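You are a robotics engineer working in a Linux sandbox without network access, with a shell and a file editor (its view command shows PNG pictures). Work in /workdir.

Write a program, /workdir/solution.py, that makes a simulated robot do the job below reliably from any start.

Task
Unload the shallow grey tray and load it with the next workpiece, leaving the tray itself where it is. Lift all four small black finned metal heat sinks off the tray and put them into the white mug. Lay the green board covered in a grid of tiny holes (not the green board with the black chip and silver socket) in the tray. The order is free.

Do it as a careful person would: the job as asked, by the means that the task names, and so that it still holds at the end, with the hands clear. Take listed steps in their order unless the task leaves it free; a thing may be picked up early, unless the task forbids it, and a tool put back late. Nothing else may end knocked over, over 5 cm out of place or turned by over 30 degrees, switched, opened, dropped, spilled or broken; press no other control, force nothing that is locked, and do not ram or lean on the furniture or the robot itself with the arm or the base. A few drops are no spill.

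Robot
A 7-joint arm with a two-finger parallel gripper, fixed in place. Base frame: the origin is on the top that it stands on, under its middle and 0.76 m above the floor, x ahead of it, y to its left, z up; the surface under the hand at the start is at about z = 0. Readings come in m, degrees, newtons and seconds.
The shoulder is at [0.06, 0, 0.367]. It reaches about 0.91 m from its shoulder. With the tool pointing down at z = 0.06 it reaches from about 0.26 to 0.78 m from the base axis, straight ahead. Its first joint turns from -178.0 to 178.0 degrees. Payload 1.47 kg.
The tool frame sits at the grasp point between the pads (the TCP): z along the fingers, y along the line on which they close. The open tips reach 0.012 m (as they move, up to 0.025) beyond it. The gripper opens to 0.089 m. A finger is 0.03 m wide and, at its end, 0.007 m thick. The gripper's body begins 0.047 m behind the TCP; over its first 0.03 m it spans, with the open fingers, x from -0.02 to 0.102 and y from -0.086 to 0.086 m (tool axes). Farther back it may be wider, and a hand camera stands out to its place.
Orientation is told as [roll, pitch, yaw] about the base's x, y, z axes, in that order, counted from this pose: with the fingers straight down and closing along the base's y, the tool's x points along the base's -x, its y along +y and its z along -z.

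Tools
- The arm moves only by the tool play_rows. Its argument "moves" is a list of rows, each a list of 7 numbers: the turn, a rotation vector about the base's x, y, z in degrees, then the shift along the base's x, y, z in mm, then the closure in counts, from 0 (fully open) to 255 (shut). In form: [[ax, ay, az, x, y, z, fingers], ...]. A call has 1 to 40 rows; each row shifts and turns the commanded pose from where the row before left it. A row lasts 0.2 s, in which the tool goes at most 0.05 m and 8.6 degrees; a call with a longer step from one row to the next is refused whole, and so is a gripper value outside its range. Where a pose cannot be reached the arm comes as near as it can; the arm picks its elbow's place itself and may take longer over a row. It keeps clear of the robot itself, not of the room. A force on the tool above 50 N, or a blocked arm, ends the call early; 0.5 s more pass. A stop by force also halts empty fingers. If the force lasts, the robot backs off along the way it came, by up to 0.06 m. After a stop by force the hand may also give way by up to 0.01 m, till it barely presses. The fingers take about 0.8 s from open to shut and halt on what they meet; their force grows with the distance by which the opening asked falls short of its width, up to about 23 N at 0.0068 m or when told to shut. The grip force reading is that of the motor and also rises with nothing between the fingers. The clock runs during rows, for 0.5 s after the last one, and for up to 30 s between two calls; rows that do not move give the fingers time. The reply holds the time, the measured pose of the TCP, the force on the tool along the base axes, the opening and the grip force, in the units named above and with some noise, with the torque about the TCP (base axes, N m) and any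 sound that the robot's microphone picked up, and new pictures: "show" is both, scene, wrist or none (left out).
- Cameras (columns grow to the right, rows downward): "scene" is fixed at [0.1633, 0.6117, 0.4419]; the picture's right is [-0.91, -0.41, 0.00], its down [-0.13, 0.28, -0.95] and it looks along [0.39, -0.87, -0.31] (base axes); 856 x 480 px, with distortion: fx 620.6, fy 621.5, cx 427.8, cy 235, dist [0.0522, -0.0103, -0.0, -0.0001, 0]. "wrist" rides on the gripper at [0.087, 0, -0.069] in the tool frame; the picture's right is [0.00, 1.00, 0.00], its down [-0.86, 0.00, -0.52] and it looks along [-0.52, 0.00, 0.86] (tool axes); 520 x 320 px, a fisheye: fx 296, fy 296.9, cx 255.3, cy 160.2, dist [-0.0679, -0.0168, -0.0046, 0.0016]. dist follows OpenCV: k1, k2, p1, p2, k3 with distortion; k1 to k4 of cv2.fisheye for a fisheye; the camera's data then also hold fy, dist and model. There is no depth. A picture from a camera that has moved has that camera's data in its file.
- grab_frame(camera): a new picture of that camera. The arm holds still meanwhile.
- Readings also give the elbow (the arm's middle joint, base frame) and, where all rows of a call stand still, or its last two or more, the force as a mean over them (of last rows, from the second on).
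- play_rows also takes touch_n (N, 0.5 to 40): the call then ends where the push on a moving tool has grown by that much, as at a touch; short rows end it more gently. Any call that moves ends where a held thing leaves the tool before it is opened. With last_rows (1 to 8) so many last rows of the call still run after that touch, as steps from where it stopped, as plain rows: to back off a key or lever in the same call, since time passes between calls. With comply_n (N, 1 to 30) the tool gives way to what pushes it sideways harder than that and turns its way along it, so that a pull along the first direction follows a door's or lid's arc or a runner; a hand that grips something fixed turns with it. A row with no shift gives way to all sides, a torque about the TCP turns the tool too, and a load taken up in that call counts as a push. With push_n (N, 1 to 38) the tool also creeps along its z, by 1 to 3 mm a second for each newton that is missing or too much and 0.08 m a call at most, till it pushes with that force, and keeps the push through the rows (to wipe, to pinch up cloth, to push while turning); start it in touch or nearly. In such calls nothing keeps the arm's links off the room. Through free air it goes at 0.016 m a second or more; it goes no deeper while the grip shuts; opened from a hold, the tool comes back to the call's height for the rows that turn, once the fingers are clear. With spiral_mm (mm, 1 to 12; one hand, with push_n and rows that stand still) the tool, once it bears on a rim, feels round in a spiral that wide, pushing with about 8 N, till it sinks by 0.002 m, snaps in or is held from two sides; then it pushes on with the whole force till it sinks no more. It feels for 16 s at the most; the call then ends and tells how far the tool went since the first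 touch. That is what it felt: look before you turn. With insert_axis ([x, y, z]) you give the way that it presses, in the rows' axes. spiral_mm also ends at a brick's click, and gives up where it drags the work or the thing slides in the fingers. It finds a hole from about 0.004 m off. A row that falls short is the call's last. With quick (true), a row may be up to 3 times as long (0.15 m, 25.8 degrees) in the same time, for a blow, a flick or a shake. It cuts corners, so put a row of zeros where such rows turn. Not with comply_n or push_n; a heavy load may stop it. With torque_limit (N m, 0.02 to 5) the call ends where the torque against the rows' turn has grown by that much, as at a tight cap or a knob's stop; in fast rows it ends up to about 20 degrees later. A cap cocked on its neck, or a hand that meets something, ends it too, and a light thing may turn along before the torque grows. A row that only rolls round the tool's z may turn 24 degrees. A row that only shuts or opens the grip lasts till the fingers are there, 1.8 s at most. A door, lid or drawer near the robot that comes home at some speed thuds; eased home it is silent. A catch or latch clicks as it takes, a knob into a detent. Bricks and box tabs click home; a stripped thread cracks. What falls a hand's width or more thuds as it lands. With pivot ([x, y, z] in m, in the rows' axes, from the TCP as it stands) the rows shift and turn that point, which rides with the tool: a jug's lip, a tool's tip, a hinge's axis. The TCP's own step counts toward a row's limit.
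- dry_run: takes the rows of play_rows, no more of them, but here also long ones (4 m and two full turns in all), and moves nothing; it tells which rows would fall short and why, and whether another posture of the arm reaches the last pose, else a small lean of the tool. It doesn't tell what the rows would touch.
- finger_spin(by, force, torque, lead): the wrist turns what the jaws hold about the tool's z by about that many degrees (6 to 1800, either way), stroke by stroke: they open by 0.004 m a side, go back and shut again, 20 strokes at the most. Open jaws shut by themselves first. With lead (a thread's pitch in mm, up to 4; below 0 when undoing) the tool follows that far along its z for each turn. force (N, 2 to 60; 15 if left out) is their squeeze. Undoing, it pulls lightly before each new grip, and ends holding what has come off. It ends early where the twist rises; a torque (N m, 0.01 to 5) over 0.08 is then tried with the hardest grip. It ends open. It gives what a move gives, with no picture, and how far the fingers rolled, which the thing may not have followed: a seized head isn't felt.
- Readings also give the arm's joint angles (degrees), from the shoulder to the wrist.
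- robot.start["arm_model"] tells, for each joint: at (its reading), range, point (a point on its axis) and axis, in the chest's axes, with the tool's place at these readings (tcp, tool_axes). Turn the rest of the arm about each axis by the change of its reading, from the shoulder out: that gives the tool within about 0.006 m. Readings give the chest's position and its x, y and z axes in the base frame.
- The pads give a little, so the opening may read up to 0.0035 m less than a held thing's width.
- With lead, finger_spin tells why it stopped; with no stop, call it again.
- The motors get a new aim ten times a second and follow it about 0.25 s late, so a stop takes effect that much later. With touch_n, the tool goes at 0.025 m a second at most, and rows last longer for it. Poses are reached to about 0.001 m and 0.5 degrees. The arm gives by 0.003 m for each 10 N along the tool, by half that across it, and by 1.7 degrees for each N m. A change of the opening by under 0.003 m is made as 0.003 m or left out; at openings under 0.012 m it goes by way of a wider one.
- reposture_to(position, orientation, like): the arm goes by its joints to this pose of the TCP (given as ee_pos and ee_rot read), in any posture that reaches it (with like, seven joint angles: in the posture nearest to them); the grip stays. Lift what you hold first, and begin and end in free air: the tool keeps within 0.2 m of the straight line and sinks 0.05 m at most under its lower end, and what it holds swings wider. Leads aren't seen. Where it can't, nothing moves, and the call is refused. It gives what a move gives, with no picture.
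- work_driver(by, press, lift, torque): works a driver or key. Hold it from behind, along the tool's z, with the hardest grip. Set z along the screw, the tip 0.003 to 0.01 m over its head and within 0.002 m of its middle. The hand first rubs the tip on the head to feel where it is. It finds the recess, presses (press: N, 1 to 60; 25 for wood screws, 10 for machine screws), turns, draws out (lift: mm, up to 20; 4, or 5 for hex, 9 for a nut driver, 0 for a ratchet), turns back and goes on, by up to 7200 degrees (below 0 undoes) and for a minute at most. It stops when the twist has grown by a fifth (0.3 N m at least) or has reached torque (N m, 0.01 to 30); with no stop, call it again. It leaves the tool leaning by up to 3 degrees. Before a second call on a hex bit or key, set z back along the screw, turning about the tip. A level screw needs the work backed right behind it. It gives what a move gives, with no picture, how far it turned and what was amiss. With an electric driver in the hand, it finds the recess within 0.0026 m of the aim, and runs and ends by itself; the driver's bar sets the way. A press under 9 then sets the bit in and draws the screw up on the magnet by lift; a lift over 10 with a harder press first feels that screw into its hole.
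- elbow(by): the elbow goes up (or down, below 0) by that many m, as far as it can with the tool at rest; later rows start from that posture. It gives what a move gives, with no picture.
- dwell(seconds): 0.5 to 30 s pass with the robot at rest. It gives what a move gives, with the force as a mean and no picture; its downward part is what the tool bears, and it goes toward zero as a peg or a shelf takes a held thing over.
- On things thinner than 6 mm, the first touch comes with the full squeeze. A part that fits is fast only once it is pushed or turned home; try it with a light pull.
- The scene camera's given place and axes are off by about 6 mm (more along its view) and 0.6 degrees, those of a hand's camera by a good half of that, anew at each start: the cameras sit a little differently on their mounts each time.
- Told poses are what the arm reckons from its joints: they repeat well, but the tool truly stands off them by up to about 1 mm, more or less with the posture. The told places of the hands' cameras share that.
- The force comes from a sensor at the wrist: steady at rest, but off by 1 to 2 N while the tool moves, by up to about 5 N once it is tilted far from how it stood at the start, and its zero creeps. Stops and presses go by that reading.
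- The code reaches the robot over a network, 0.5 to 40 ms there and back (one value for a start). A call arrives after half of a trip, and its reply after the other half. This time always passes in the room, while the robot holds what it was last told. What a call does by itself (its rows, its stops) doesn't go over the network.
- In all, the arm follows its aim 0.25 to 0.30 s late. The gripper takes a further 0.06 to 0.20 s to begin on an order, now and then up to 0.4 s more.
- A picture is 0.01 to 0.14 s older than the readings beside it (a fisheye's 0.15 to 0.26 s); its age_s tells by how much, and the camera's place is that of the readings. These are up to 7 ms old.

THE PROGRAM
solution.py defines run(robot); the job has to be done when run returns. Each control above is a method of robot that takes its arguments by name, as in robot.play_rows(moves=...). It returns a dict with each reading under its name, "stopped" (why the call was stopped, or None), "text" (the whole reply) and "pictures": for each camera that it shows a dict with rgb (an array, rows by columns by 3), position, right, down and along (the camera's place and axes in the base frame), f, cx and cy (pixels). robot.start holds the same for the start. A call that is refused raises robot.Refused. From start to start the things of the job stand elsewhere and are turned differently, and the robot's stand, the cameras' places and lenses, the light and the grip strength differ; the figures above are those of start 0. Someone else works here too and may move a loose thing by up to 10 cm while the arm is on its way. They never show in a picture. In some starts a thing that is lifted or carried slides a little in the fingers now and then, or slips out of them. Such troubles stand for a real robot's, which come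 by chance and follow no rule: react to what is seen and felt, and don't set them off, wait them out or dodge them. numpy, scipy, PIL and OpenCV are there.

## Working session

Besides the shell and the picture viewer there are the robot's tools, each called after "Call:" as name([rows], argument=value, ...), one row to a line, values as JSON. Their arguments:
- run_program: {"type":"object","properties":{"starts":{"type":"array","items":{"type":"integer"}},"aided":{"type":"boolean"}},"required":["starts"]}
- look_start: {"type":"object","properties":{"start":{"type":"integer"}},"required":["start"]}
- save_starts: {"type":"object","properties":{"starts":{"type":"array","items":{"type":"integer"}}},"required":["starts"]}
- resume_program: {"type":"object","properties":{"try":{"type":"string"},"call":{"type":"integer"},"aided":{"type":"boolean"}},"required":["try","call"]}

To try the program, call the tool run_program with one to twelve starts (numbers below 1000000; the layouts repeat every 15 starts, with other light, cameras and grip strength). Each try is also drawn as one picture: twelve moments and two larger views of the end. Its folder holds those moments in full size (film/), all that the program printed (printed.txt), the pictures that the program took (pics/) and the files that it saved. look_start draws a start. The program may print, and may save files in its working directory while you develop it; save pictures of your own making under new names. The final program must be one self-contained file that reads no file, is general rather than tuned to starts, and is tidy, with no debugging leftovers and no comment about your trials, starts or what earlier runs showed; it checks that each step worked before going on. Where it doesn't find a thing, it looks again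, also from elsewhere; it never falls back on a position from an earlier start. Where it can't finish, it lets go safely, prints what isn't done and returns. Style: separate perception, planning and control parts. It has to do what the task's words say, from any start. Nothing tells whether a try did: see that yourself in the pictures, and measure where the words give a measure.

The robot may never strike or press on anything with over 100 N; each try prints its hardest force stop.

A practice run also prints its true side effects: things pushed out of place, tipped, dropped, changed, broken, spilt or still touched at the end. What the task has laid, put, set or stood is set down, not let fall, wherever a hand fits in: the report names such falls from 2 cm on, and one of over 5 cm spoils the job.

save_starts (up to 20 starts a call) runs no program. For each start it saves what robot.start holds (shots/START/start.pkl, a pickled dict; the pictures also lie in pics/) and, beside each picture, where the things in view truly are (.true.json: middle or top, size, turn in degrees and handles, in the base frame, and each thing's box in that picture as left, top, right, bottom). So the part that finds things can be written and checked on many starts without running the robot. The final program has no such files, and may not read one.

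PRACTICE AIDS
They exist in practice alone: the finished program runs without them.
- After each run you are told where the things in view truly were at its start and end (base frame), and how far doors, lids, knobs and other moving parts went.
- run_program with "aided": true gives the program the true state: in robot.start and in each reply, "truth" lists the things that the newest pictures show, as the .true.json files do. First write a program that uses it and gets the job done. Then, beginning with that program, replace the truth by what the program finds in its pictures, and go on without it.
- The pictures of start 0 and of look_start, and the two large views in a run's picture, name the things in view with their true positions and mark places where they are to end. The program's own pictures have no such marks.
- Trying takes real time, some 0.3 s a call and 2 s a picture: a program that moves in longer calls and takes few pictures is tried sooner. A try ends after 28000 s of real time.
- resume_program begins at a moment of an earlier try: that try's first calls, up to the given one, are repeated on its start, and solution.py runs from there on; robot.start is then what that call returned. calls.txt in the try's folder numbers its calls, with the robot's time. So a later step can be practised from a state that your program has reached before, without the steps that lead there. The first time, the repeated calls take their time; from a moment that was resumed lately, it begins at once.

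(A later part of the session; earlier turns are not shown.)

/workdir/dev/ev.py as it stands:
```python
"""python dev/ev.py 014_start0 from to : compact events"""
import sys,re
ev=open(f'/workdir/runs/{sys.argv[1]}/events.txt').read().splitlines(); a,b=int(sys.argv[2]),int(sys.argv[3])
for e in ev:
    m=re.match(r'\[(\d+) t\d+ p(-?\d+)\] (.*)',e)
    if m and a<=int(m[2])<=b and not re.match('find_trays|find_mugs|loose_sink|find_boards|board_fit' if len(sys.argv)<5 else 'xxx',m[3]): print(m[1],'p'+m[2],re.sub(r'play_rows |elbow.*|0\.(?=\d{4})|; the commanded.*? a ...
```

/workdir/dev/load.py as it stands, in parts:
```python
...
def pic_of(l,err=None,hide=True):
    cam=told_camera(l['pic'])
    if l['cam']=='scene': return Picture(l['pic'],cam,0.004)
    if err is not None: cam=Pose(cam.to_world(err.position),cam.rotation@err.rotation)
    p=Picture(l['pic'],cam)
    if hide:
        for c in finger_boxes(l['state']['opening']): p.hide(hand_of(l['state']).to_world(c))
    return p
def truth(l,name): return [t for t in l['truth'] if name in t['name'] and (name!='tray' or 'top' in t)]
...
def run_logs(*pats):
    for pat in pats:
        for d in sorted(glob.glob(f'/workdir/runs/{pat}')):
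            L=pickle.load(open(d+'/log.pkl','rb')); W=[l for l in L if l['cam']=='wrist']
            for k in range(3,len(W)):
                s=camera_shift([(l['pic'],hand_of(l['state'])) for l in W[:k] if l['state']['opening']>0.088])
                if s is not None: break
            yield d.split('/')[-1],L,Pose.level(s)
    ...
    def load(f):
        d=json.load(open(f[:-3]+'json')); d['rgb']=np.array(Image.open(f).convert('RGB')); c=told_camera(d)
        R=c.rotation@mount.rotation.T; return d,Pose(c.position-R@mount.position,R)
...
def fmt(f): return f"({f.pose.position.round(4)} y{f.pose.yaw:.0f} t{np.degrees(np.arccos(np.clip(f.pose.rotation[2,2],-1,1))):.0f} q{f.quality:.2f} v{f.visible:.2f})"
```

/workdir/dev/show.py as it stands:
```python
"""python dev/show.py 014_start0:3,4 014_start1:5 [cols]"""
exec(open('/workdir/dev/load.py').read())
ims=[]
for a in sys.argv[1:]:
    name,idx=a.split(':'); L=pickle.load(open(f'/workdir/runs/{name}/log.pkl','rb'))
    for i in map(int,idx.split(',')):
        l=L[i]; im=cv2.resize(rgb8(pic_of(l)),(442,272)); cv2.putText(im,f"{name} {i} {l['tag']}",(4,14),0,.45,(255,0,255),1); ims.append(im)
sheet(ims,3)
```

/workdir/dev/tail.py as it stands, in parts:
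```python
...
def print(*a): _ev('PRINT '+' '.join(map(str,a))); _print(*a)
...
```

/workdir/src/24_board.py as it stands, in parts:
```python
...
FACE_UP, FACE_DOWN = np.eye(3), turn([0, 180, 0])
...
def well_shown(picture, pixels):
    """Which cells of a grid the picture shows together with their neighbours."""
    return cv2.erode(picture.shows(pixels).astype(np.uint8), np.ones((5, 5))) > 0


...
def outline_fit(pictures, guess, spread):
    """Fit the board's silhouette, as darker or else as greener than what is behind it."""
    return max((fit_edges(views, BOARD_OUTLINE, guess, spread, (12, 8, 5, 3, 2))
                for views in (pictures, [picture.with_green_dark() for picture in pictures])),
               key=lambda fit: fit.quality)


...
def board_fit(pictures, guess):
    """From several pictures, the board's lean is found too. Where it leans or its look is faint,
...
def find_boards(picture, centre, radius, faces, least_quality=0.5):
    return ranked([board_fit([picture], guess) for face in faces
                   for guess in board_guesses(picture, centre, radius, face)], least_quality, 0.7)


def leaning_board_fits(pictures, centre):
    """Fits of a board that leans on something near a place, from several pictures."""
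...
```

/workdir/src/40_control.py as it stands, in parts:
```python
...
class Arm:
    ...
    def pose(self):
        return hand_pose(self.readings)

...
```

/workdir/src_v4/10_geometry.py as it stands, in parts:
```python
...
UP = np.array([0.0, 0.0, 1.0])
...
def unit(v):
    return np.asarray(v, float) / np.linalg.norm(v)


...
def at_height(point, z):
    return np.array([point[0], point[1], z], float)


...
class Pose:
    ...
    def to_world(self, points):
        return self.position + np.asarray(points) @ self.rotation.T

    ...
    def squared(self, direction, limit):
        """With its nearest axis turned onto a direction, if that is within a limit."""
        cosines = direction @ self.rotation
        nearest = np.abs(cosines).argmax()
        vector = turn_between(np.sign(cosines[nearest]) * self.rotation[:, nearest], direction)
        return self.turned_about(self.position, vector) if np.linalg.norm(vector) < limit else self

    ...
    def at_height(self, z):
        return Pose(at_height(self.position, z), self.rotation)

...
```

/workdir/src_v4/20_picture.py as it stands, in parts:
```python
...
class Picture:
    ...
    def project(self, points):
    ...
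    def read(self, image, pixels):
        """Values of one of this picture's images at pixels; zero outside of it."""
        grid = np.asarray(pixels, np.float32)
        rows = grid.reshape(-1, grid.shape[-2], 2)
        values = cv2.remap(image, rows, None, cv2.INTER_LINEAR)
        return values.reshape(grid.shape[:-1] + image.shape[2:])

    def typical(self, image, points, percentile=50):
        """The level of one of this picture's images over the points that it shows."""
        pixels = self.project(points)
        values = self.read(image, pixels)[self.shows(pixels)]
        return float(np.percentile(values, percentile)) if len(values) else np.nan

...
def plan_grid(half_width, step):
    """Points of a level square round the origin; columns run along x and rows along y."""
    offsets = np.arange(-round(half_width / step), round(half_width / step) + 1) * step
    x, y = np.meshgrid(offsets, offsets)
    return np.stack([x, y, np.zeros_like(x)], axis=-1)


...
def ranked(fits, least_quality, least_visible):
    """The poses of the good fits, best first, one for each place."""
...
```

Call:
run_program(starts=[211,212,213,214,216,218,240], aided=true)

```text
start 211: the program ran to its end; ended at 781 s after 493 calls; force stops 0; side effects: none; picture: runs/033_start211/film.png
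truly, at the start (base frame, m): heat sink middle [0.309, 0.37, 0.012], turned -135.0 degrees; mug middle [0.611, 0.231, 0.048], turned 15.0 degrees; heat sink middle [0.334, 0.345, 0.012], turned -135.0 degrees; heat sink middle [0.359, 0.32, 0.012], turned -135.0 degrees; heat sink middle [0.384, 0.295, 0.012], turned -135.0 degrees; perforated prototyping board middle [0.614, 0.585, 0.013], turned -126.0 degrees; grey battery tray top [0.346, 0.332, 0.003], turned -45.0 degrees; usb lead bag middle [0.593, 0.413, 0.027], turned -128.0 degrees; jumper wire bag middle [0.569, 0.43, 0.023], turned -128.0 degrees; micro servo bag middle [0.594, 0.448, 0.032], turned -46.0 degrees; parts case lid middle [0.592, 0.407, 0.015], turned to 191.4 degrees (shut 0.0, open 194.0); white mini breadboard middle [0.485, 0.424, 0.006], turned -132.0 degrees; 220 ohm resistor bag middle [0.605, 0.322, 0.02], turned -86.0 degrees; battery holder bag middle [0.496, 0.319, 0.008], turned 58.0 degrees; clear parts case middle [0.493, 0.473, 0.019], turned -128.0 degrees; 1 kilohm resistor bag middle [0.618, 0.332, 0.017], turned -45.0 degrees
truly, at the end (base frame, m): mug middle [0.611, 0.231, 0.048], turned 16.0 degrees; heat sink middle [0.591, 0.228, 0.063], turned -130.0 degrees; perforated prototyping board middle [0.351, 0.332, 0.011], turned -134.0 degrees; grey battery tray top [0.35, 0.335, 0.003], turned -44.0 degrees; grey battery tray middle [0.35, 0.335, 0.006], turned -44.0 degrees; battery holder bag middle [0.496, 0.319, 0.008], turned 58.0 degrees; white mini breadboard middle [0.485, 0.424, 0.006], turned -131.0 degrees; buzzer bag middle [0.454, 0.469, 0.006], turned -39.0 degrees; blue case latch middle [0.449, 0.52, 0.036], turned to 24.0 degrees (shut 0.0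, open 168.0); clear parts case middle [0.493, 0.473, 0.019], turned -128.0 degrees; jumper wire bag middle [0.569, 0.43, 0.023], turned -128.0 degrees; tilt sensor bag middle [0.503, 0.499, 0.004], turned 130.0 degrees; usb lead bag middle [0.593, 0.413, 0.027], turned -128.0 degrees; push button bag middle [0.5, 0.535, 0.006], turned -23.0 degrees; parts case lid middle [0.592, 0.407, 0.015], turned to 191.4 degrees (shut 0.0, open 194.0); micro servo bag middle [0.594, 0.448, 0.032], turned -46.0 degrees
truly, parts that move: parts case lid turns from 0 (shut) to 194 (open) degrees: 191.4 at the start, 191.4 to 191.4 on the way, 191.4 at the end; blue case latch turns from 0 (shut) to 168 (open) degrees: 24 at the start, 24 to 24 on the way, 24 at the end; brown box flap turns from 0 (shut) to 150 (open) degrees: -0 at the start, -0 to -0 on the way, -0 at the end

start 212: the program ran to its end; ended at 1021 s after 630 calls; force stops 0; side effects: none; picture: runs/033_start212/film.png
truly, at the start (base frame, m): heat sink middle [0.53, 0.043, 0.012], turned 180.0 degrees; mug middle [0.645, -0.269, 0.048], turned -30.0 degrees; heat sink middle [0.53, 0.008, 0.012], turned 180.0 degrees; heat sink middle [0.53, -0.028, 0.012], turned 180.0 degrees; heat sink middle [0.53, -0.063, 0.012], turned 180.0 degrees; perforated prototyping board middle [0.897, -0.021, 0.013], turned -172.0 degrees; grey battery tray top [0.53, -0.01, 0.003], turned -90.0 degrees
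truly, at the end (base frame, m): mug middle [0.646, -0.269, 0.048], turned -31.0 degrees; heat sink middle [0.631, -0.258, 0.063], turned 179.0 degrees; perforated prototyping board middle [0.519, -0.009, 0.011], turned -177.0 degrees; grey battery tray top [0.52, -0.009, 0.003], turned -87.0 degrees; grey battery tray middle [0.52, -0.009, 0.006], turned -87.0 degrees; battery holder bag middle [0.629, -0.126, 0.008], turned 11.0 degrees; white mini breadboard middle [0.693, -0.037, 0.006], turned -177.0 degrees; buzzer bag middle [0.697, 0.013, 0.006], turned -87.0 degrees; blue case latch middle [0.741, 0.057, 0.036], turned to 24.0 degrees (shut 0.0, open 168.0); clear parts case middle [0.735, -0.008, 0.019], turned -176.0 degrees; jumper wire bag middle [0.755, -0.098, 0.022], turned -175.0 degrees; tilt sensor bag middle [0.762, -0.001, 0.004], turned 83.0 degrees; parts case lid middle [0.753, -0.125, 0.015], turned to 191.4 degrees (shut 0.0, open 194.0); usb lead bag middle [0.759, -0.127, 0.026], turned -174.0 degrees; push button bag middle [0.783, 0.027, 0.006], turned -68.0 degrees; 220 ohm resistor bag middle [0.705, -0.199, 0.019], turned -132.0 degrees
truly, parts that move: blue case latch turns from 0 (shut) to 168 (open) degrees: 24 at the start, 24 to 24 on the way, 24 at the end; parts case lid turns from 0 (shut) to 194 (open) degrees: 191.4 at the start, 191.4 to 191.4 on the way, 191.4 at the end; brown box flap turns from 0 (shut) to 150 (open) degrees: -0 at the start, -0 to -0 on the way, -0 at the end

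start 213: the program ran to its end; ended at 847 s after 544 calls; force stops 0; side effects: none; picture: runs/033_start213/film.png
truly, at the start (base frame, m): heat sink middle [0.309, 0.37, 0.012], turned -135.0 degrees; mug middle [0.611, 0.231, 0.048], turned 15.0 degrees; heat sink middle [0.334, 0.345, 0.012], turned -135.0 degrees; heat sink middle [0.359, 0.32, 0.012], turned -135.0 degrees; heat sink middle [0.384, 0.295, 0.012], turned -135.0 degrees; perforated prototyping board middle [0.613, 0.585, 0.013], turned -126.0 degrees; grey battery tray top [0.346, 0.332, 0.003], turned -45.0 degrees; grey battery tray middle [0.346, 0.332, 0.006], turned -45.0 degrees; battery holder bag middle [0.496, 0.319, 0.008], turned 58.0 degrees; white mini breadboard middle [0.484, 0.425, 0.006], turned -131.0 degrees; blue case latch middle [0.448, 0.52, 0.036], turned to 24.0 degrees (shut 0.0, open 168.0); buzzer bag middle [0.456, 0.472, 0.006], turned -42.0 degrees; clear parts case middle [0.493, 0.473, 0.019], turned -128.0 degrees; jumper wire bag middle [0.568, 0.43, 0.023], turned -128.0 degrees; usb lead bag middle [0.593, 0.414, 0.027], turned -128.0 degrees; 220 ohm resistor bag middle [0.605, 0.322, 0.02], turned -86.0 degrees
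truly, at the end (base frame, m): mug middle [0.611, 0.231, 0.048], turned 15.0 degrees; heat sink middle [0.593, 0.228, 0.063], turned -131.0 degrees; perforated prototyping board middle [0.343, 0.335, 0.011], turned 42.0 degrees; grey battery tray top [0.343, 0.333, 0.003], turned -47.0 degrees; grey battery tray middle [0.343, 0.333, 0.006], turned -47.0 degrees; white mini breadboard middle [0.47, 0.435, 0.006], turned -131.0 degrees; battery holder bag middle [0.496, 0.319, 0.008], turned 58.0 degrees; buzzer bag middle [0.451, 0.477, 0.006], turned -40.0 degrees; blue case latch middle [0.448, 0.522, 0.036], turned to 24.0 degrees (shut 0.0, open 168.0); clear parts case middle [0.492, 0.474, 0.019], turned -129.0 degrees; tilt sensor bag middle [0.491, 0.513, 0.004], turned 122.0 degrees; jumper wire bag middle [0.568, 0.431, 0.023], turned -128.0 degrees; push button bag middle [0.5, 0.538, 0.007], turned -26.0 degrees; usb lead bag middle [0.593, 0.413, 0.026], turned -128.0 degrees; parts case lid middle [0.59, 0.408, 0.015], turned to 191.4 degrees (shut 0.0, open 194.0); micro servo bag middle [0.594, 0.448, 0.031], turned -46.0 degrees
truly, parts that move: blue case latch turns from 0 (shut) to 168 (open) degrees: 24 at the start, 24 to 24 on the way, 24 at the end; parts case lid turns from 0 (shut) to 194 (open) degrees: 191.4 at the start, 191.4 to 191.4 on the way, 191.4 at the end; brown box flap turns from 0 (shut) to 150 (open) degrees: -0 at the start, -0 to -0 on the way, -0 at the end

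start 214: the program ran to its end; ended at 1087 s after 673 calls; force stops 0; side effects: none; picture: runs/033_start214/film.png
truly, at the start (base frame, m): heat sink middle [0.53, 0.043, 0.012], turned 180.0 degrees; mug middle [0.645, -0.269, 0.048], turned -30.0 degrees; heat sink middle [0.53, 0.008, 0.012], turned 180.0 degrees; heat sink middle [0.53, -0.028, 0.012], turned 180.0 degrees; heat sink middle [0.53, -0.063, 0.012], turned 180.0 degrees; perforated prototyping board middle [0.897, -0.021, 0.013], turned -172.0 degrees; grey battery tray top [0.53, -0.01, 0.003], turned -90.0 degrees; enter key middle [0.279, -0.247, 0.022], slid to -0.0 (shut 0.0, open 0.002); laptop lid middle [0.393, -0.397, 0.138], turned to 106.0 degrees (shut 0.0, open 125.0); laptop power button middle [0.264, -0.33, 0.022], slid to -0.0 (shut 0.0, open 0.002); transistor bag middle [0.15, -0.207, 0.005]; black laptop middle [0.401, -0.242, 0.011], turned -134.0 degrees; laptop charger mains plug middle [0.17, -0.453, 0.1], turned 180.0 degrees; board power switch middle [0.057, -0.241, 0.022], slid to 0.0 (shut 0.0, open 0.012); red usb stick middle [0.184, -0.366, 0.004], turned -165.0 degrees; blue nine volt battery middle [0.06, -0.347, 0.041], turned -177.0 degrees
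truly, at the end (base frame, m): mug middle [0.645, -0.269, 0.048], turned -30.0 degrees; perforated prototyping board middle [0.745, -0.014, 0.009], turned -9.0 degrees; grey battery tray top [0.531, -0.012, 0.003], turned -95.0 degrees; blue case latch middle [0.735, 0.051, 0.036], turned to 24.0 degrees (shut 0.0, open 168.0); clear parts case middle [0.733, -0.014, 0.019], turned -173.0 degrees; push button bag middle [0.762, 0.023, 0.006], turned -70.0 degrees; temperature sensor bag middle [0.786, -0.006, 0.005], turned 31.0 degrees; buzzer bag middle [0.69, 0.014, 0.006], turned -87.0 degrees; white mini breadboard middle [0.693, -0.043, 0.006], turned -176.0 degrees; light sensor bag middle [0.804, -0.037, 0.004], turned 6.0 degrees; jumper wire bag middle [0.756, -0.098, 0.023], turned -173.0 degrees; micro servo bag middle [0.787, -0.104, 0.032], turned -91.0 degrees; green controller board middle [0.854, 0.045, 0.006], turned 180.0 degrees; parts case lid middle [0.757, -0.13, 0.015], turned to 191.4 degrees (shut 0.0, open 194.0); usb lead bag middle [0.762, -0.128, 0.026], turned -173.0 degrees; lilac locker card middle [0.883, -0.034, 0.0], turned 91.0 degrees
truly, parts that move: enter key slides from 0 (shut) to 2 (open) mm: -0 at the start, -0 to -0 on the way, -0 at the end; laptop lid turns from 0 (shut) to 125 (open) degrees: 106 at the start, 106 to 106 on the way, 106 at the end; laptop power button slides from 0 (shut) to 2 (open) mm: -0 at the start, -0 to -0 on the way, -0 at the end; board power switch slides from 0 (shut) to 12 (open) mm: 0 at the start, 0 to 0 on the way, 0 at the end; blue case latch turns from 0 (shut) to 168 (open) degrees: 24 at the start, 24 to 24 on the way, 24 at the end; parts case lid turns from 0 (shut) to 194 (open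) degrees: 191.4 at the start, 191.4 to 191.4 on the way, 191.4 at the end; brown box flap turns from 0 (shut) to 150 (open) degrees: -0 at the start, -0 to -0 on the way, -0 at the end

start 216: the program ran to its end; ended at 453 s after 287 calls; force stops 0; side effects: none; picture: runs/033_start216/film.png
truly, at the start (base frame, m): heat sink middle [0.53, 0.043, 0.012], turned -180.0 degrees; mug middle [0.646, -0.269, 0.048], turned -30.0 degrees; heat sink middle [0.53, 0.008, 0.012], turned -180.0 degrees; heat sink middle [0.53, -0.028, 0.012], turned -180.0 degrees; heat sink middle [0.53, -0.063, 0.012], turned -180.0 degrees; perforated prototyping board middle [0.897, -0.02, 0.013], turned -171.0 degrees; grey battery tray top [0.53, -0.01, 0.003], turned -90.0 degrees
truly, at the end (base frame, m): mug middle [0.645, -0.269, 0.048], turned -30.0 degrees; heat sink middle [0.63, -0.259, 0.063], turned 178.0 degrees; perforated prototyping board middle [0.534, -0.01, 0.011], turned 0.0 degrees; grey battery tray top [0.534, -0.011, 0.003], turned -90.0 degrees; grey battery tray middle [0.534, -0.011, 0.006], turned -90.0 degrees; battery holder bag middle [0.626, -0.125, 0.008], turned 13.0 degrees; white mini breadboard middle [0.693, -0.043, 0.006], turned -176.0 degrees; buzzer bag middle [0.706, 0.011, 0.006], turned -87.0 degrees; blue case latch middle [0.735, 0.051, 0.036], turned to 24.0 degrees (shut 0.0, open 168.0); clear parts case middle [0.733, -0.014, 0.019], turned -173.0 degrees; tilt sensor bag middle [0.759, -0.004, 0.004], turned 86.0 degrees; jumper wire bag middle [0.756, -0.098, 0.023], turned -173.0 degrees; push button bag middle [0.782, 0.018, 0.006], turned -51.0 degrees; usb lead bag middle [0.762, -0.127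, 0.027], turned -173.0 degrees; parts case lid middle [0.756, -0.13, 0.015], turned to 191.4 degrees (shut 0.0, open 194.0); micro servo bag middle [0.787, -0.103, 0.032], turned -91.0 degrees
truly, parts that move: blue case latch turns from 0 (shut) to 168 (open) degrees: 24 at the start, 24 to 24 on the way, 24 at the end; parts case lid turns from 0 (shut) to 194 (open) degrees: 191.4 at the start, 191.4 to 191.4 on the way, 191.4 at the end; brown box flap turns from 0 (shut) to 150 (open) degrees: -0 at the start, -0 to -0 on the way, -0 at the end

start 218: the program ran to its end; ended at 804 s after 492 calls; force stops 0; side effects: none; picture: runs/033_start218/film.png
truly, at the start (base frame, m): heat sink middle [0.53, 0.043, 0.012], turned 180.0 degrees; mug middle [0.645, -0.269, 0.048], turned -30.0 degrees; heat sink middle [0.53, 0.008, 0.012], turned 180.0 degrees; heat sink middle [0.53, -0.028, 0.012], turned 180.0 degrees; heat sink middle [0.53, -0.063, 0.012], turned 180.0 degrees; perforated prototyping board middle [0.897, -0.021, 0.013], turned -172.0 degrees; grey battery tray top [0.53, -0.01, 0.003], turned -90.0 degrees; laptop lid middle [0.393, -0.397, 0.138], turned to 106.0 degrees (shut 0.0, open 125.0); black laptop middle [0.401, -0.242, 0.011], turned -134.0 degrees; enter key middle [0.279, -0.247, 0.022], slid to -0.0 (shut 0.0, open 0.002); grey battery tray middle [0.53, -0.01, 0.006], turned -90.0 degrees; battery holder bag middle [0.626, -0.125, 0.008], turned 13.0 degrees; laptop power button middle [0.264, -0.33, 0.022], slid to -0.0 (shut 0.0, open 0.002); charger barrel plug middle [0.617, -0.333, 0.005], turned 178.0 degrees; 220 ohm resistor bag middle [0.705, -0.2, 0.02], turned -131.0 degrees
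truly, at the end (base frame, m): mug middle [0.645, -0.269, 0.048], turned -30.0 degrees; heat sink middle [0.628, -0.259, 0.063], turned 179.0 degrees; perforated prototyping board middle [0.525, -0.013, 0.011], turned 178.0 degrees; grey battery tray top [0.528, -0.009, 0.003], turned -92.0 degrees; grey battery tray middle [0.528, -0.009, 0.006], turned -92.0 degrees; battery holder bag middle [0.626, -0.125, 0.008], turned 13.0 degrees; buzzer bag middle [0.692, 0.012, 0.006], turned -90.0 degrees; white mini breadboard middle [0.693, -0.043, 0.006], turned -177.0 degrees; blue case latch middle [0.735, 0.05, 0.036], turned to 24.0 degrees (shut 0.0, open 168.0); clear parts case middle [0.733, -0.014, 0.019], turned -173.0 degrees; jumper wire bag middle [0.756, -0.098, 0.023], turned -173.0 degrees; tilt sensor bag middle [0.759, -0.005, 0.004], turned 86.0 degrees; push button bag middle [0.767, 0.023, 0.006], turned -70.0 degrees; usb lead bag middle [0.762, -0.128, 0.027], turned -173.0 degrees; parts case lid middle [0.756, -0.131, 0.015], turned to 191.4 degrees (shut 0.0, open 194.0); 220 ohm resistor bag middle [0.706, -0.2, 0.02], turned -131.0 degrees
truly, parts that move: laptop lid turns from 0 (shut) to 125 (open) degrees: 106 at the start, 106 to 106 on the way, 106 at the end; enter key slides from 0 (shut) to 2 (open) mm: -0 at the start, -0 to -0 on the way, -0 at the end; laptop power button slides from 0 (shut) to 2 (open) mm: -0 at the start, -0 to -0 on the way, -0 at the end; blue case latch turns from 0 (shut) to 168 (open) degrees: 24 at the start, 24 to 24 on the way, 24 at the end; parts case lid turns from 0 (shut) to 194 (open) degrees: 191.4 at the start, 191.4 to 191.4 on the way, 191.4 at the end; brown box flap turns from 0 (shut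) to 150 (open) degrees: -0 at the start, -0 to -0 on the way, -0 at the end

start 240: the program ran to its end; ended at 452 s after 289 calls; force stops 0; side effects: none; picture: runs/033_start240/film.png
truly, at the start (base frame, m): heat sink middle [0.43, 0.043, 0.012], turned 180.0 degrees; mug middle [0.545, -0.269, 0.048], turned -30.0 degrees; heat sink middle [0.43, 0.008, 0.012], turned 180.0 degrees; heat sink middle [0.43, -0.028, 0.012], turned 180.0 degrees; heat sink middle [0.438, -0.069, 0.012], turned 176.0 degrees; perforated prototyping board middle [0.797, -0.021, 0.013], turned -172.0 degrees; grey battery tray top [0.43, -0.01, 0.003], turned -90.0 degrees; laptop lid middle [0.293, -0.397, 0.138], turned to 106.0 degrees (shut 0.0, open 125.0); battery holder bag middle [0.526, -0.125, 0.008], turned 13.0 degrees; lamp head middle [0.777, -0.327, 0.336], turned to -0.0 degrees (shut 0.0, open 50.0); 220 ohm resistor bag middle [0.605, -0.2, 0.02], turned -131.0 degrees; black laptop middle [0.301, -0.242, 0.011], turned -134.0 degrees; grey battery tray middle [0.43, -0.01, 0.006], turned -90.0 degrees; 1 kilohm resistor bag middle [0.622, -0.202, 0.017], turned -90.0 degrees; usb lead bag middle [0.662, -0.127, 0.027], turned -173.0 degrees; led bag middle [0.614, -0.229, 0.008], turned -180.0 degrees
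truly, at the end (base frame, m): mug middle [0.545, -0.269, 0.048], turned -30.0 degrees; perforated prototyping board middle [0.434, -0.008, 0.011], turned -177.0 degrees; grey battery tray top [0.432, -0.01, 0.003], turned -90.0 degrees; grey battery tray middle [0.432, -0.01, 0.006], turned -90.0 degrees; battery holder bag middle [0.526, -0.125, 0.008], turned 13.0 degrees; white mini breadboard middle [0.592, -0.043, 0.006], turned -176.0 degrees; buzzer bag middle [0.603, 0.012, 0.006], turned -90.0 degrees; blue case latch middle [0.635, 0.05, 0.036], turned to 24.0 degrees (shut 0.0, open 168.0); clear parts case middle [0.632, -0.014, 0.019], turned -173.0 degrees; tilt sensor bag middle [0.653, 0.003, 0.004], turned 80.0 degrees; jumper wire bag middle [0.656, -0.098, 0.023], turned -173.0 degrees; usb lead bag middle [0.662, -0.128, 0.027], turned -173.0 degrees; push button bag middle [0.684, 0.021, 0.006], turned -54.0 degrees; parts case lid middle [0.656, -0.131, 0.015], turned to 191.4 degrees (shut 0.0, open 194.0); micro servo bag middle [0.687, -0.103, 0.032], turned -91.0 degrees; 220 ohm resistor bag middle [0.606, -0.2, 0.02], turned -131.0 degrees
truly, parts that move: laptop lid turns from 0 (shut) to 125 (open) degrees: 106 at the start, 106 to 106 on the way, 106 at the end; lamp head turns from 0 (shut) to 50 (open) degrees: -0 at the start, -0 to -0 on the way, -0 at the end; blue case latch turns from 0 (shut) to 168 (open) degrees: 24 at the start, 24 to 24 on the way, 24 at the end; parts case lid turns from 0 (shut) to 194 (open) degrees: 191.4 at the start, 191.4 to 191.4 on the way, 191.4 at the end; brown box flap turns from 0 (shut) to 150 (open) degrees: -0 at the start, -0 to -0 on the way, -0 at the end
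```

```bash
cd /workdir; for d in runs/033_*; do echo == $d; grep -h "RESULT\|PRINT\|Error\|drag_poses" $d/events.txt | grep -v slipped | cut -c1-160; done
```

```text
== runs/033_start211
[216 t330 p45] RESULT 0 landed [0.35, 0.335, 0.011] tilt 0 -> P(0.3453,0.3293,0.0116 y46 t0) pictures 31..45
[284 t442 p60] RESULT 1 landed [0.501, 0.503, 0.015] tilt 9 -> P(0.3481,0.3310,0.0131 y46 t0) pictures 46..60
[356 t555 p76] RESULT 2 landed [0.346, 0.328, 0.011] tilt 0 -> P(0.3479,0.3313,0.0122 y47 t0) pictures 61..76
[425 t670 p91] RESULT 3 landed [0.53, 0.513, 0.015] tilt 2 -> P(0.3480,0.3318,0.0115 y47 t0) pictures 77..91
[493 t781 p106] RESULT 4 landed [0.522, 0.506, 0.015] tilt 3 -> P(0.3519,0.3323,0.0123 y46 t0) pictures 92..106
== runs/033_start212
[244 t381 p52] RESULT 0 landed [0.594, -0.01, 0.013] tilt 14 -> P(0.5327,-0.0129,0.0146 y-0 t0) pictures 38..52
[349 t547 p75] RESULT 1 landed [0.694, 0.001, 0.017] tilt 1 -> P(0.5397,-0.0116,0.0137 y-1 t0) pictures 53..75
[418 t662 p90] RESULT 2 landed [0.765, -0.006, 0.015] tilt 10 -> P(0.5405,-0.0127,0.0131 y-1 t0) pictures 76..90
[472 t758 p103] PRINT Setback: the grasp missed.
[501 t804 p110] PRINT Setback: the grasp missed.
[517 t822 p115] drag_poses -> [P(0.6022,-0.0095,0.0330 y80 t0) P(0.5727,-0.0042,0.0330 y80 t0)]
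[563 t912 p124] RESULT 3 landed [0.612, -0.012, 0.007] tilt 0 -> P(0.5178,-0.0114,0.0128 y3 t0) pictures 91..124
[630 t1021 p139] RESULT 4 landed [0.702, 0.003, 0.017] tilt 1 -> P(0.5213,-0.0095,0.0142 y3 t0) pictures 125..139
== runs/033_start213
[203 t321 p43] PRINT Setback: the grasp missed.
[243 t382 p52] RESULT 0 landed [0.39, 0.383, 0.013] tilt 13 -> P(0.3461,0.3336,0.0094 y48 t0) pictures 31..52
[315 t498 p68] RESULT 1 landed [0.34, 0.33, 0.011] tilt 0 -> P(0.3437,0.3361,0.0101 y43 t0) pictures 53..68
[371 t588 p81] PRINT Setback: the grasp missed.
[399 t627 p88] PRINT Setback: the grasp missed.
[417 t645 p93] drag_poses -> [P(0.4740,0.4617,0.0461 y69 t0) P(0.5020,0.4510,0.0461 y69 t0)]
[450 t708 p100] PRINT Setback: the grasp missed.
[478 t749 p107] PRINT Setback: the grasp missed.
[496 t766 p112] drag_poses -> [P(0.4939,0.4617,0.0432 y58 t0) P(0.4684,0.4775,0.0432 y58 t0)]
[544 t847 p121] RESULT 2 landed [0.466, 0.463, 0.017] tilt 179 -> P(0.3432,0.3368,0.0150 y43 t0) pictures 69..121
== runs/033_start214
[91 t142 p18] PRINT Setback: the heat sink is no longer where it was seen.
[228 t358 p47] RESULT 0 landed [0.744, -0.012, 0.015] tilt 10 -> P(0.5308,-0.0123,0.0102 y1 t0) pictures 33..47
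[296 t472 p62] RESULT 1 landed [0.602, -0.02, 0.007] tilt 0 -> P(0.5210,-0.0124,0.0107 y-4 t0) pictures 48..62
[401 t646 p85] RESULT 2 landed [0.738, -0.02, 0.013] tilt 8 -> P(0.5262,-0.0114,0.0119 y-5 t0) pictures 63..85
[455 t736 p98] PRINT Setback: the board is no longer where it was seen.
[481 t774 p105] PRINT Setback: the board is no longer where it was seen.
[498 t792 p110] drag_poses -> [P(0.7550,-0.0144,0.0396 y30 t0) P(0.7403,0.0117,0.0396 y30 t0)]
[531 t857 p117] PRINT Setback: the board is no longer where it was seen.
[558 t898 p124] PRINT Setback: the grasp missed.
[575 t917 p129] drag_poses -> [P(0.7531,-0.0131,0.0398 y25 t0) P(0.7404,0.0141,0.0398 y25 t0)]
[608 t986 p136] PRINT Setback: the board is no longer where it was seen.
[635 t1026 p143] PRINT Setback: the grasp missed.
[652 t1045 p148] drag_poses -> [P(0.7490,-0.0132,0.0387 y45 t0) P(0.7278,0.0080,0.0387 y45 t0)]
[659 t1075 p148] RESULT 3 landed [0.76, -0.022, 0.012] tilt 173 -> None pictures 86..148
== runs/033_start216
[218 t345 p46] RESULT 0 landed [0.72, -0.007, 0.017] tilt 2 -> P(0.5362,-0.0116,0.0136 y-1 t0) pictures 32..46
[287 t453 p61] RESULT 1 landed [0.568, -0.003, 0.01] tilt 179 -> P(0.5363,-0.0090,0.0176 y0 t0) pictures 47..61
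== runs/033_start218
[218 t338 p46] RESULT 0 landed [0.702, -0.008, 0.017] tilt 1 -> P(0.5304,-0.0140,0.0141 y1 t0) pictures 32..46
[287 t458 p61] RESULT 1 landed [0.76, -0.014, 0.014] tilt 8 -> P(0.5274,-0.0120,0.0142 y1 t0) pictures 47..61
[355 t575 p76] RESULT 2 landed [0.752, -0.013, 0.014] tilt 7 -> P(0.5339,-0.0135,0.0143 y0 t0) pictures 62..76
[423 t690 p91] RESULT 3 landed [0.746, -0.008, 0.014] tilt 8 -> P(0.5329,-0.0137,0.0164 y-0 t0) pictures 77..91
[492 t804 p106] RESULT 4 landed [0.601, -0.018, 0.007] tilt 0 -> P(0.5285,-0.0142,0.0147 y-2 t0) pictures 92..106
== runs/033_start240
[219 t339 p46] RESULT 0 landed [0.771, -0.001, 0.013] tilt 0 -> P(0.4345,-0.0130,0.0138 y-1 t0) pictures 32..46
[289 t452 p61] RESULT 1 landed [0.636, -0.002, 0.015] tilt 168 -> P(0.4349,-0.0077,0.0144 y3 t0) pictures 47..61
```

```bash
cd /workdir && python dev/ev.py 033_start214 92 148 | grep -v "board_in\|feel -> 000\|feel -> 001" | cut -c1-170 | head -50;  python dev/ev.py 033_start212 97 124 | cut -c1-170; python dev/show.py 033_start214:94,97,98,105,116,117 033_start212:99,102,103,110,114,121
```

```text
446 p96 locate_board -> [P(7590,-0215,0146 y-171 t7) [pic pic pic]]
446 p96 choose -> G(P(7590,-0215,0275 y9 t0) o0.075 c15.86)
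449 p97 choose -> G(P(7590,-0215,0280 y9 t0) o0.075 c15.95)
455 p98 PRINT Setback: the board is no longer where it was seen.
472 p103 locate_board -> [P(7590,-0214,0149 y-171 t8) [pic pic pic]]
472 p103 choose -> G(P(7726,-0192,0278 y9 t1) o0.075 c16.49)
475 p104 choose -> G(P(7725,-0194,0274 y9 t1) o0.075 c16.68)
481 p105 PRINT Setback: the board is no longer where it was seen.
498 p110 locate_board -> [P(7590,-0214,0146 y-171 t7) [pic pic pic]]
498 p110 drag_poses -> [P(7550,-0144,0396 y30 t0) P(7403,0117,0396 y30 t0)]
503 p110 stopped in row 27: the force on the tool changed by as much as was ask at [ 0.756 -0.015  0.043] o=0.0 
503 p110 feel -> 0157
522 p115 locate_board -> [P(7568,-0205,0133 y7 t1) [pic pic pic]]
522 p115 choose -> G(P(7568,-0205,0262 y7 t0) o0.075 c13.51)
525 p116 choose -> G(P(7564,-0206,0267 y8 t0) o0.075 c13.51)
531 p117 PRINT Setback: the board is no longer where it was seen.
548 p122 locate_board -> [P(7567,-0203,0146 y-172 t7) [pic pic pic]]
548 p122 choose -> G(P(7299,-0240,0275 y8 t0) o0.075 c14.21)
551 p123 choose -> G(P(7299,-0240,0273 y8 t0) o0.075 c14.40)
557 p124 stopped in row 5: the force on the tool changed by as much as was aske at [ 0.73  -0.024  0.047] o=0748 
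557 p124 feel -> 0197
558 p124 PRINT Setback: the grasp missed.
575 p129 locate_board -> [P(7565,-0204,0148 y-172 t8) [pic pic pic]]
575 p129 drag_poses -> [P(7531,-0131,0398 y25 t0) P(7404,0141,0398 y25 t0)]
580 p129 stopped in row 27: the force on the tool changed by as much as was ask at [ 0.753 -0.013  0.043] o=0.0 
580 p129 feel -> 0152
599 p134 locate_board -> [P(7544,-0186,0140 y-175 t7) [pic pic pic]]
599 p134 choose -> G(P(7544,-0186,0269 y5 t0) o0.075 c12.63)
602 p135 choose -> G(P(7544,-0187,0269 y5 t0) o0.075 c12.66)
608 p136 PRINT Setback: the board is no longer where it was seen.
625 p141 locate_board -> [P(7545,-0186,0142 y-175 t7) [pic pic pic]]
625 p141 choose -> G(P(7405,-0197,0271 y5 t0) o0.075 c13.14)
628 p142 choose -> G(P(7405,-0197,0267 y5 t0) o0.075 c13.14)
634 p143 stopped in row 5: the force on the tool changed by as much as was aske at [ 0.741 -0.02   0.047] o=0748 
634 p143 feel -> 0202
635 p143 PRINT Setback: the grasp missed.
652 p148 locate_board -> [P(7547,-0189,0137 y-176 t7) [pic pic pic]]
652 p148 drag_poses -> [P(7490,-0132,0387 y45 t0) P(7278,0080,0387 y45 t0)]
657 p148 stopped in row 26: the force on the tool changed by as much as was ask at [ 0.749 -0.013  0.042] o=0.0 
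657 p148 feel -> 0153
659 p148 RESULT 3 landed [0.76, -0.022, 0.012] tilt 173 -> None pictures 86..148
450 p97 board_in -> None
462 p101 locate_board -> [P(6095,-0122,0078 y3 t12) [pic pic pic]]
462 p101 choose -> G(P(6268,0151,0392 y89 t12) o0.014 c1.08)
465 p102 choose -> G(P(6358,0166,0319 y87 t0) o0.014 c2.46)
468 p102 feel -> 0013
471 p103 stopped in row 4: the force on the tool changed by as much as was aske at [0.636 0.018 0.055] o=0.014 
471 p103 feel -> 0230
472 p103 PRINT Setback: the grasp missed.
477 p104 board_in -> None
489 p108 locate_board -> [P(6094,-0120,0076 y4 t12) [pic pic pic]]
489 p108 choose -> G(P(6277,0029,0382 y89 t12) o0.014 c2.25)
492 p109 choose -> G(P(5865,-0123,0323 y98 t0) o0.014 c4.09)
495 p109 feel -> 0013
498 p110 stopped in row 10: the force on the tool changed by as much as was ask at [ 0.586 -0.012  0.037] o=0137 
498 p110 feel -> 0051
499 p110 grip -> False o=0.0
501 p110 PRINT Setback: the grasp missed.
505 p111 board_in -> None
517 p115 locate_board -> [P(6101,-0109,0080 y5 t15) [pic pic pic]]
517 p115 drag_poses -> [P(6022,-0095,0330 y80 t0) P(5727,-0042,0330 y80 t0)]
522 p115 stopped in row 28: the force on the tool changed by as much as was ask at [ 0.602 -0.009  0.03 ] o=0.0 
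522 p115 feel -> 0090
528 p116 board_in -> None
540 p120 locate_board -> [P(5858,-0055,0064 y5 t1) [pic pic pic]]
540 p120 choose -> G(P(6107,-0034,0324 y90 t0) o0.014 c-0.38)
543 p121 choose -> G(P(6106,-0031,0307 y90 t0) o0.014 c-0.38)
546 p121 feel -> 0001
549 p122 feel -> 0002
550 p122 grip -> True o=0023
550 p122 way_out -> [0001 0.007  0.004 ]
555 p123 tray_fit -> F(P(5143,-0107,0000 y93 t0) q0.83 v0.53)
557 p123 stopped in row 15: the force on the tool changed by as much as was ask at [ 0.539 -0.009  0.034] o=0023 
557 p123 feel -> 0082
563 p124 board_in -> P(5178,-0114,0128 y3 t0)
563 p124 RESULT 3 landed [0.612, -0.012, 0.007] tilt 0 -> P(5178,-0114,0128 y3 t0) pictures 91..124
```

View /tmp/c.png

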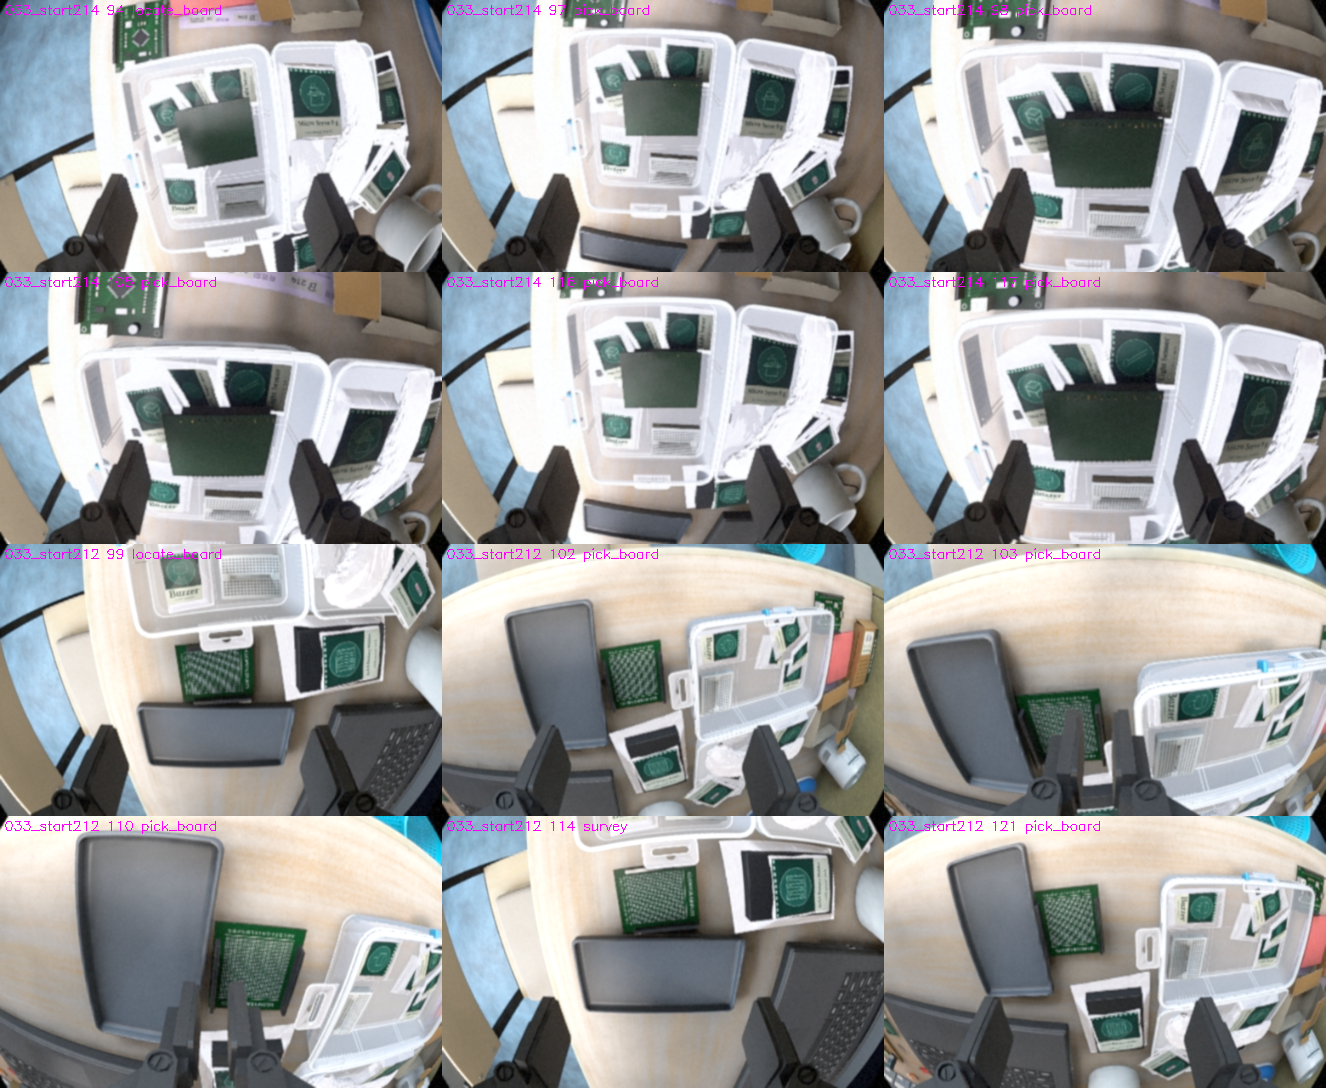

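```bash
cd /workdir && cat > /tmp/b.py <<'EOF'
exec(open('dev/load.py').read())
for name,L,err in run_logs('033_start214','033_start213','033_start216','033_start240','022_start206','022_start203'):
    for i,l in enumerate(L):
        T=truth(l,'perfor')
        if l['tag']!='pick_board' or not T or (T[0].get('tilt') or 0)<90: continue
        if L[i-1]['tag']=='survey':
            P=[pic_of(m,err) for m in L[i-3:i]]; spot=at_height(T[0]['centre'],0.012)
            b=ranked([board_fit(P,b) for p in P for b in find_boards(p,spot,0.12,(FACE_DOWN,))[:2]]+leaning_board_fits(P,spot),0.6,0.7)[0].squared(UP,8); continue
        p=pic_of(l,err); fit=outline_fit([p],b,[0.006,0.006,0.005,0,0,10])
        inside=fit.pose.to_world(plan_grid(0.022,0.001)); pixels=p.project(inside); light=p.read(p.light,pixels)
        grain=(light-cv2.GaussianBlur(light,(0,0),3))[well_shown(p,pixels)]
        sight = unit(b.position - p.camera.position); aside = np.linalg.norm(np.cross(fit.pose.position - b.position, sight))
        print(name,i,fmt(fit),'grain',len(grain),np.std(grain).round(3),'green',round(p.typical(p.green,inside,75)-np.median(p.green),3),'aside',round(aside,4))
EOF
python /tmp/b.py
```

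```text
033_start214 98 ([ 0.764 -0.021  0.016] y-171 t180 q0.74 v1.00) grain 2025 0.078 green 0.215 aside 0.0032
033_start214 105 ([ 0.764 -0.021  0.016] y-171 t180 q0.81 v1.00) grain 2025 0.087 green 0.226 aside 0.0033
033_start214 117 ([ 0.762 -0.02   0.017] y-172 t180 q0.76 v1.00) grain 2025 0.075 green 0.208 aside 0.0027
033_start214 124 ([ 0.753 -0.023  0.004] y-173 t180 q0.81 v1.00) grain 2025 0.04 green 0.227 aside 0.0024
033_start214 136 ([ 0.757 -0.019  0.014] y-176 t180 q0.72 v1.00) grain 2025 0.059 green 0.206 aside 0.0025
033_start214 143 ([ 0.747 -0.023 -0.   ] y-176 t180 q0.84 v1.00) grain 2025 0.038 green 0.203 aside 0.0033
033_start213 81 ([0.466 0.464 0.021] y-111 t180 q0.94 v1.00) grain 2025 0.039 green 0.328 aside 0.0004
033_start213 88 ([0.467 0.464 0.021] y-112 t180 q0.90 v1.00) grain 2025 0.044 green 0.305 aside 0.0001
033_start213 100 ([0.499 0.455 0.018] y60 t180 q0.82 v1.00) grain 2025 0.025 green 0.315 aside 0.002
033_start213 107 ([0.499 0.455 0.018] y60 t180 q0.85 v1.00) grain 2025 0.031 green 0.389 aside 0.0021
033_start213 119 ([0.48  0.47  0.021] y-119 t180 q0.85 v1.00) grain 2025 0.042 green 0.353 aside 0.0017
033_start216 59 ([ 0.568 -0.002  0.015] y-166 t180 q0.84 v1.00) grain 2025 0.017 green 0.285 aside 0.0003
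033_start240 59 ([ 0.637 -0.001  0.018] y-98 t168 q0.79 v1.00) grain 2025 0.036 green 0.29 aside 0.0005
022_start206 69 ([0.51  0.477 0.014] y-131 t171 q0.97 v1.00) grain 2025 0.037 green 0.236 aside 0.0003
022_start206 76 ([0.511 0.476 0.015] y-131 t171 q0.96 v1.00) grain 2025 0.035 green 0.235 aside 0.0003
022_start206 83 ([0.513 0.476 0.015] y-132 t171 q0.99 v1.00) grain 2025 0.04 green 0.248 aside 0.0002
022_start206 90 ([0.514 0.475 0.015] y-132 t171 q0.94 v1.00) grain 2025 0.047 green 0.236 aside 0.0002
022_start203 97 ([ 0.767 -0.015  0.014] y-23 t180 q0.75 v1.00) grain 2025 0.039 green 0.177 aside 0.0004
```

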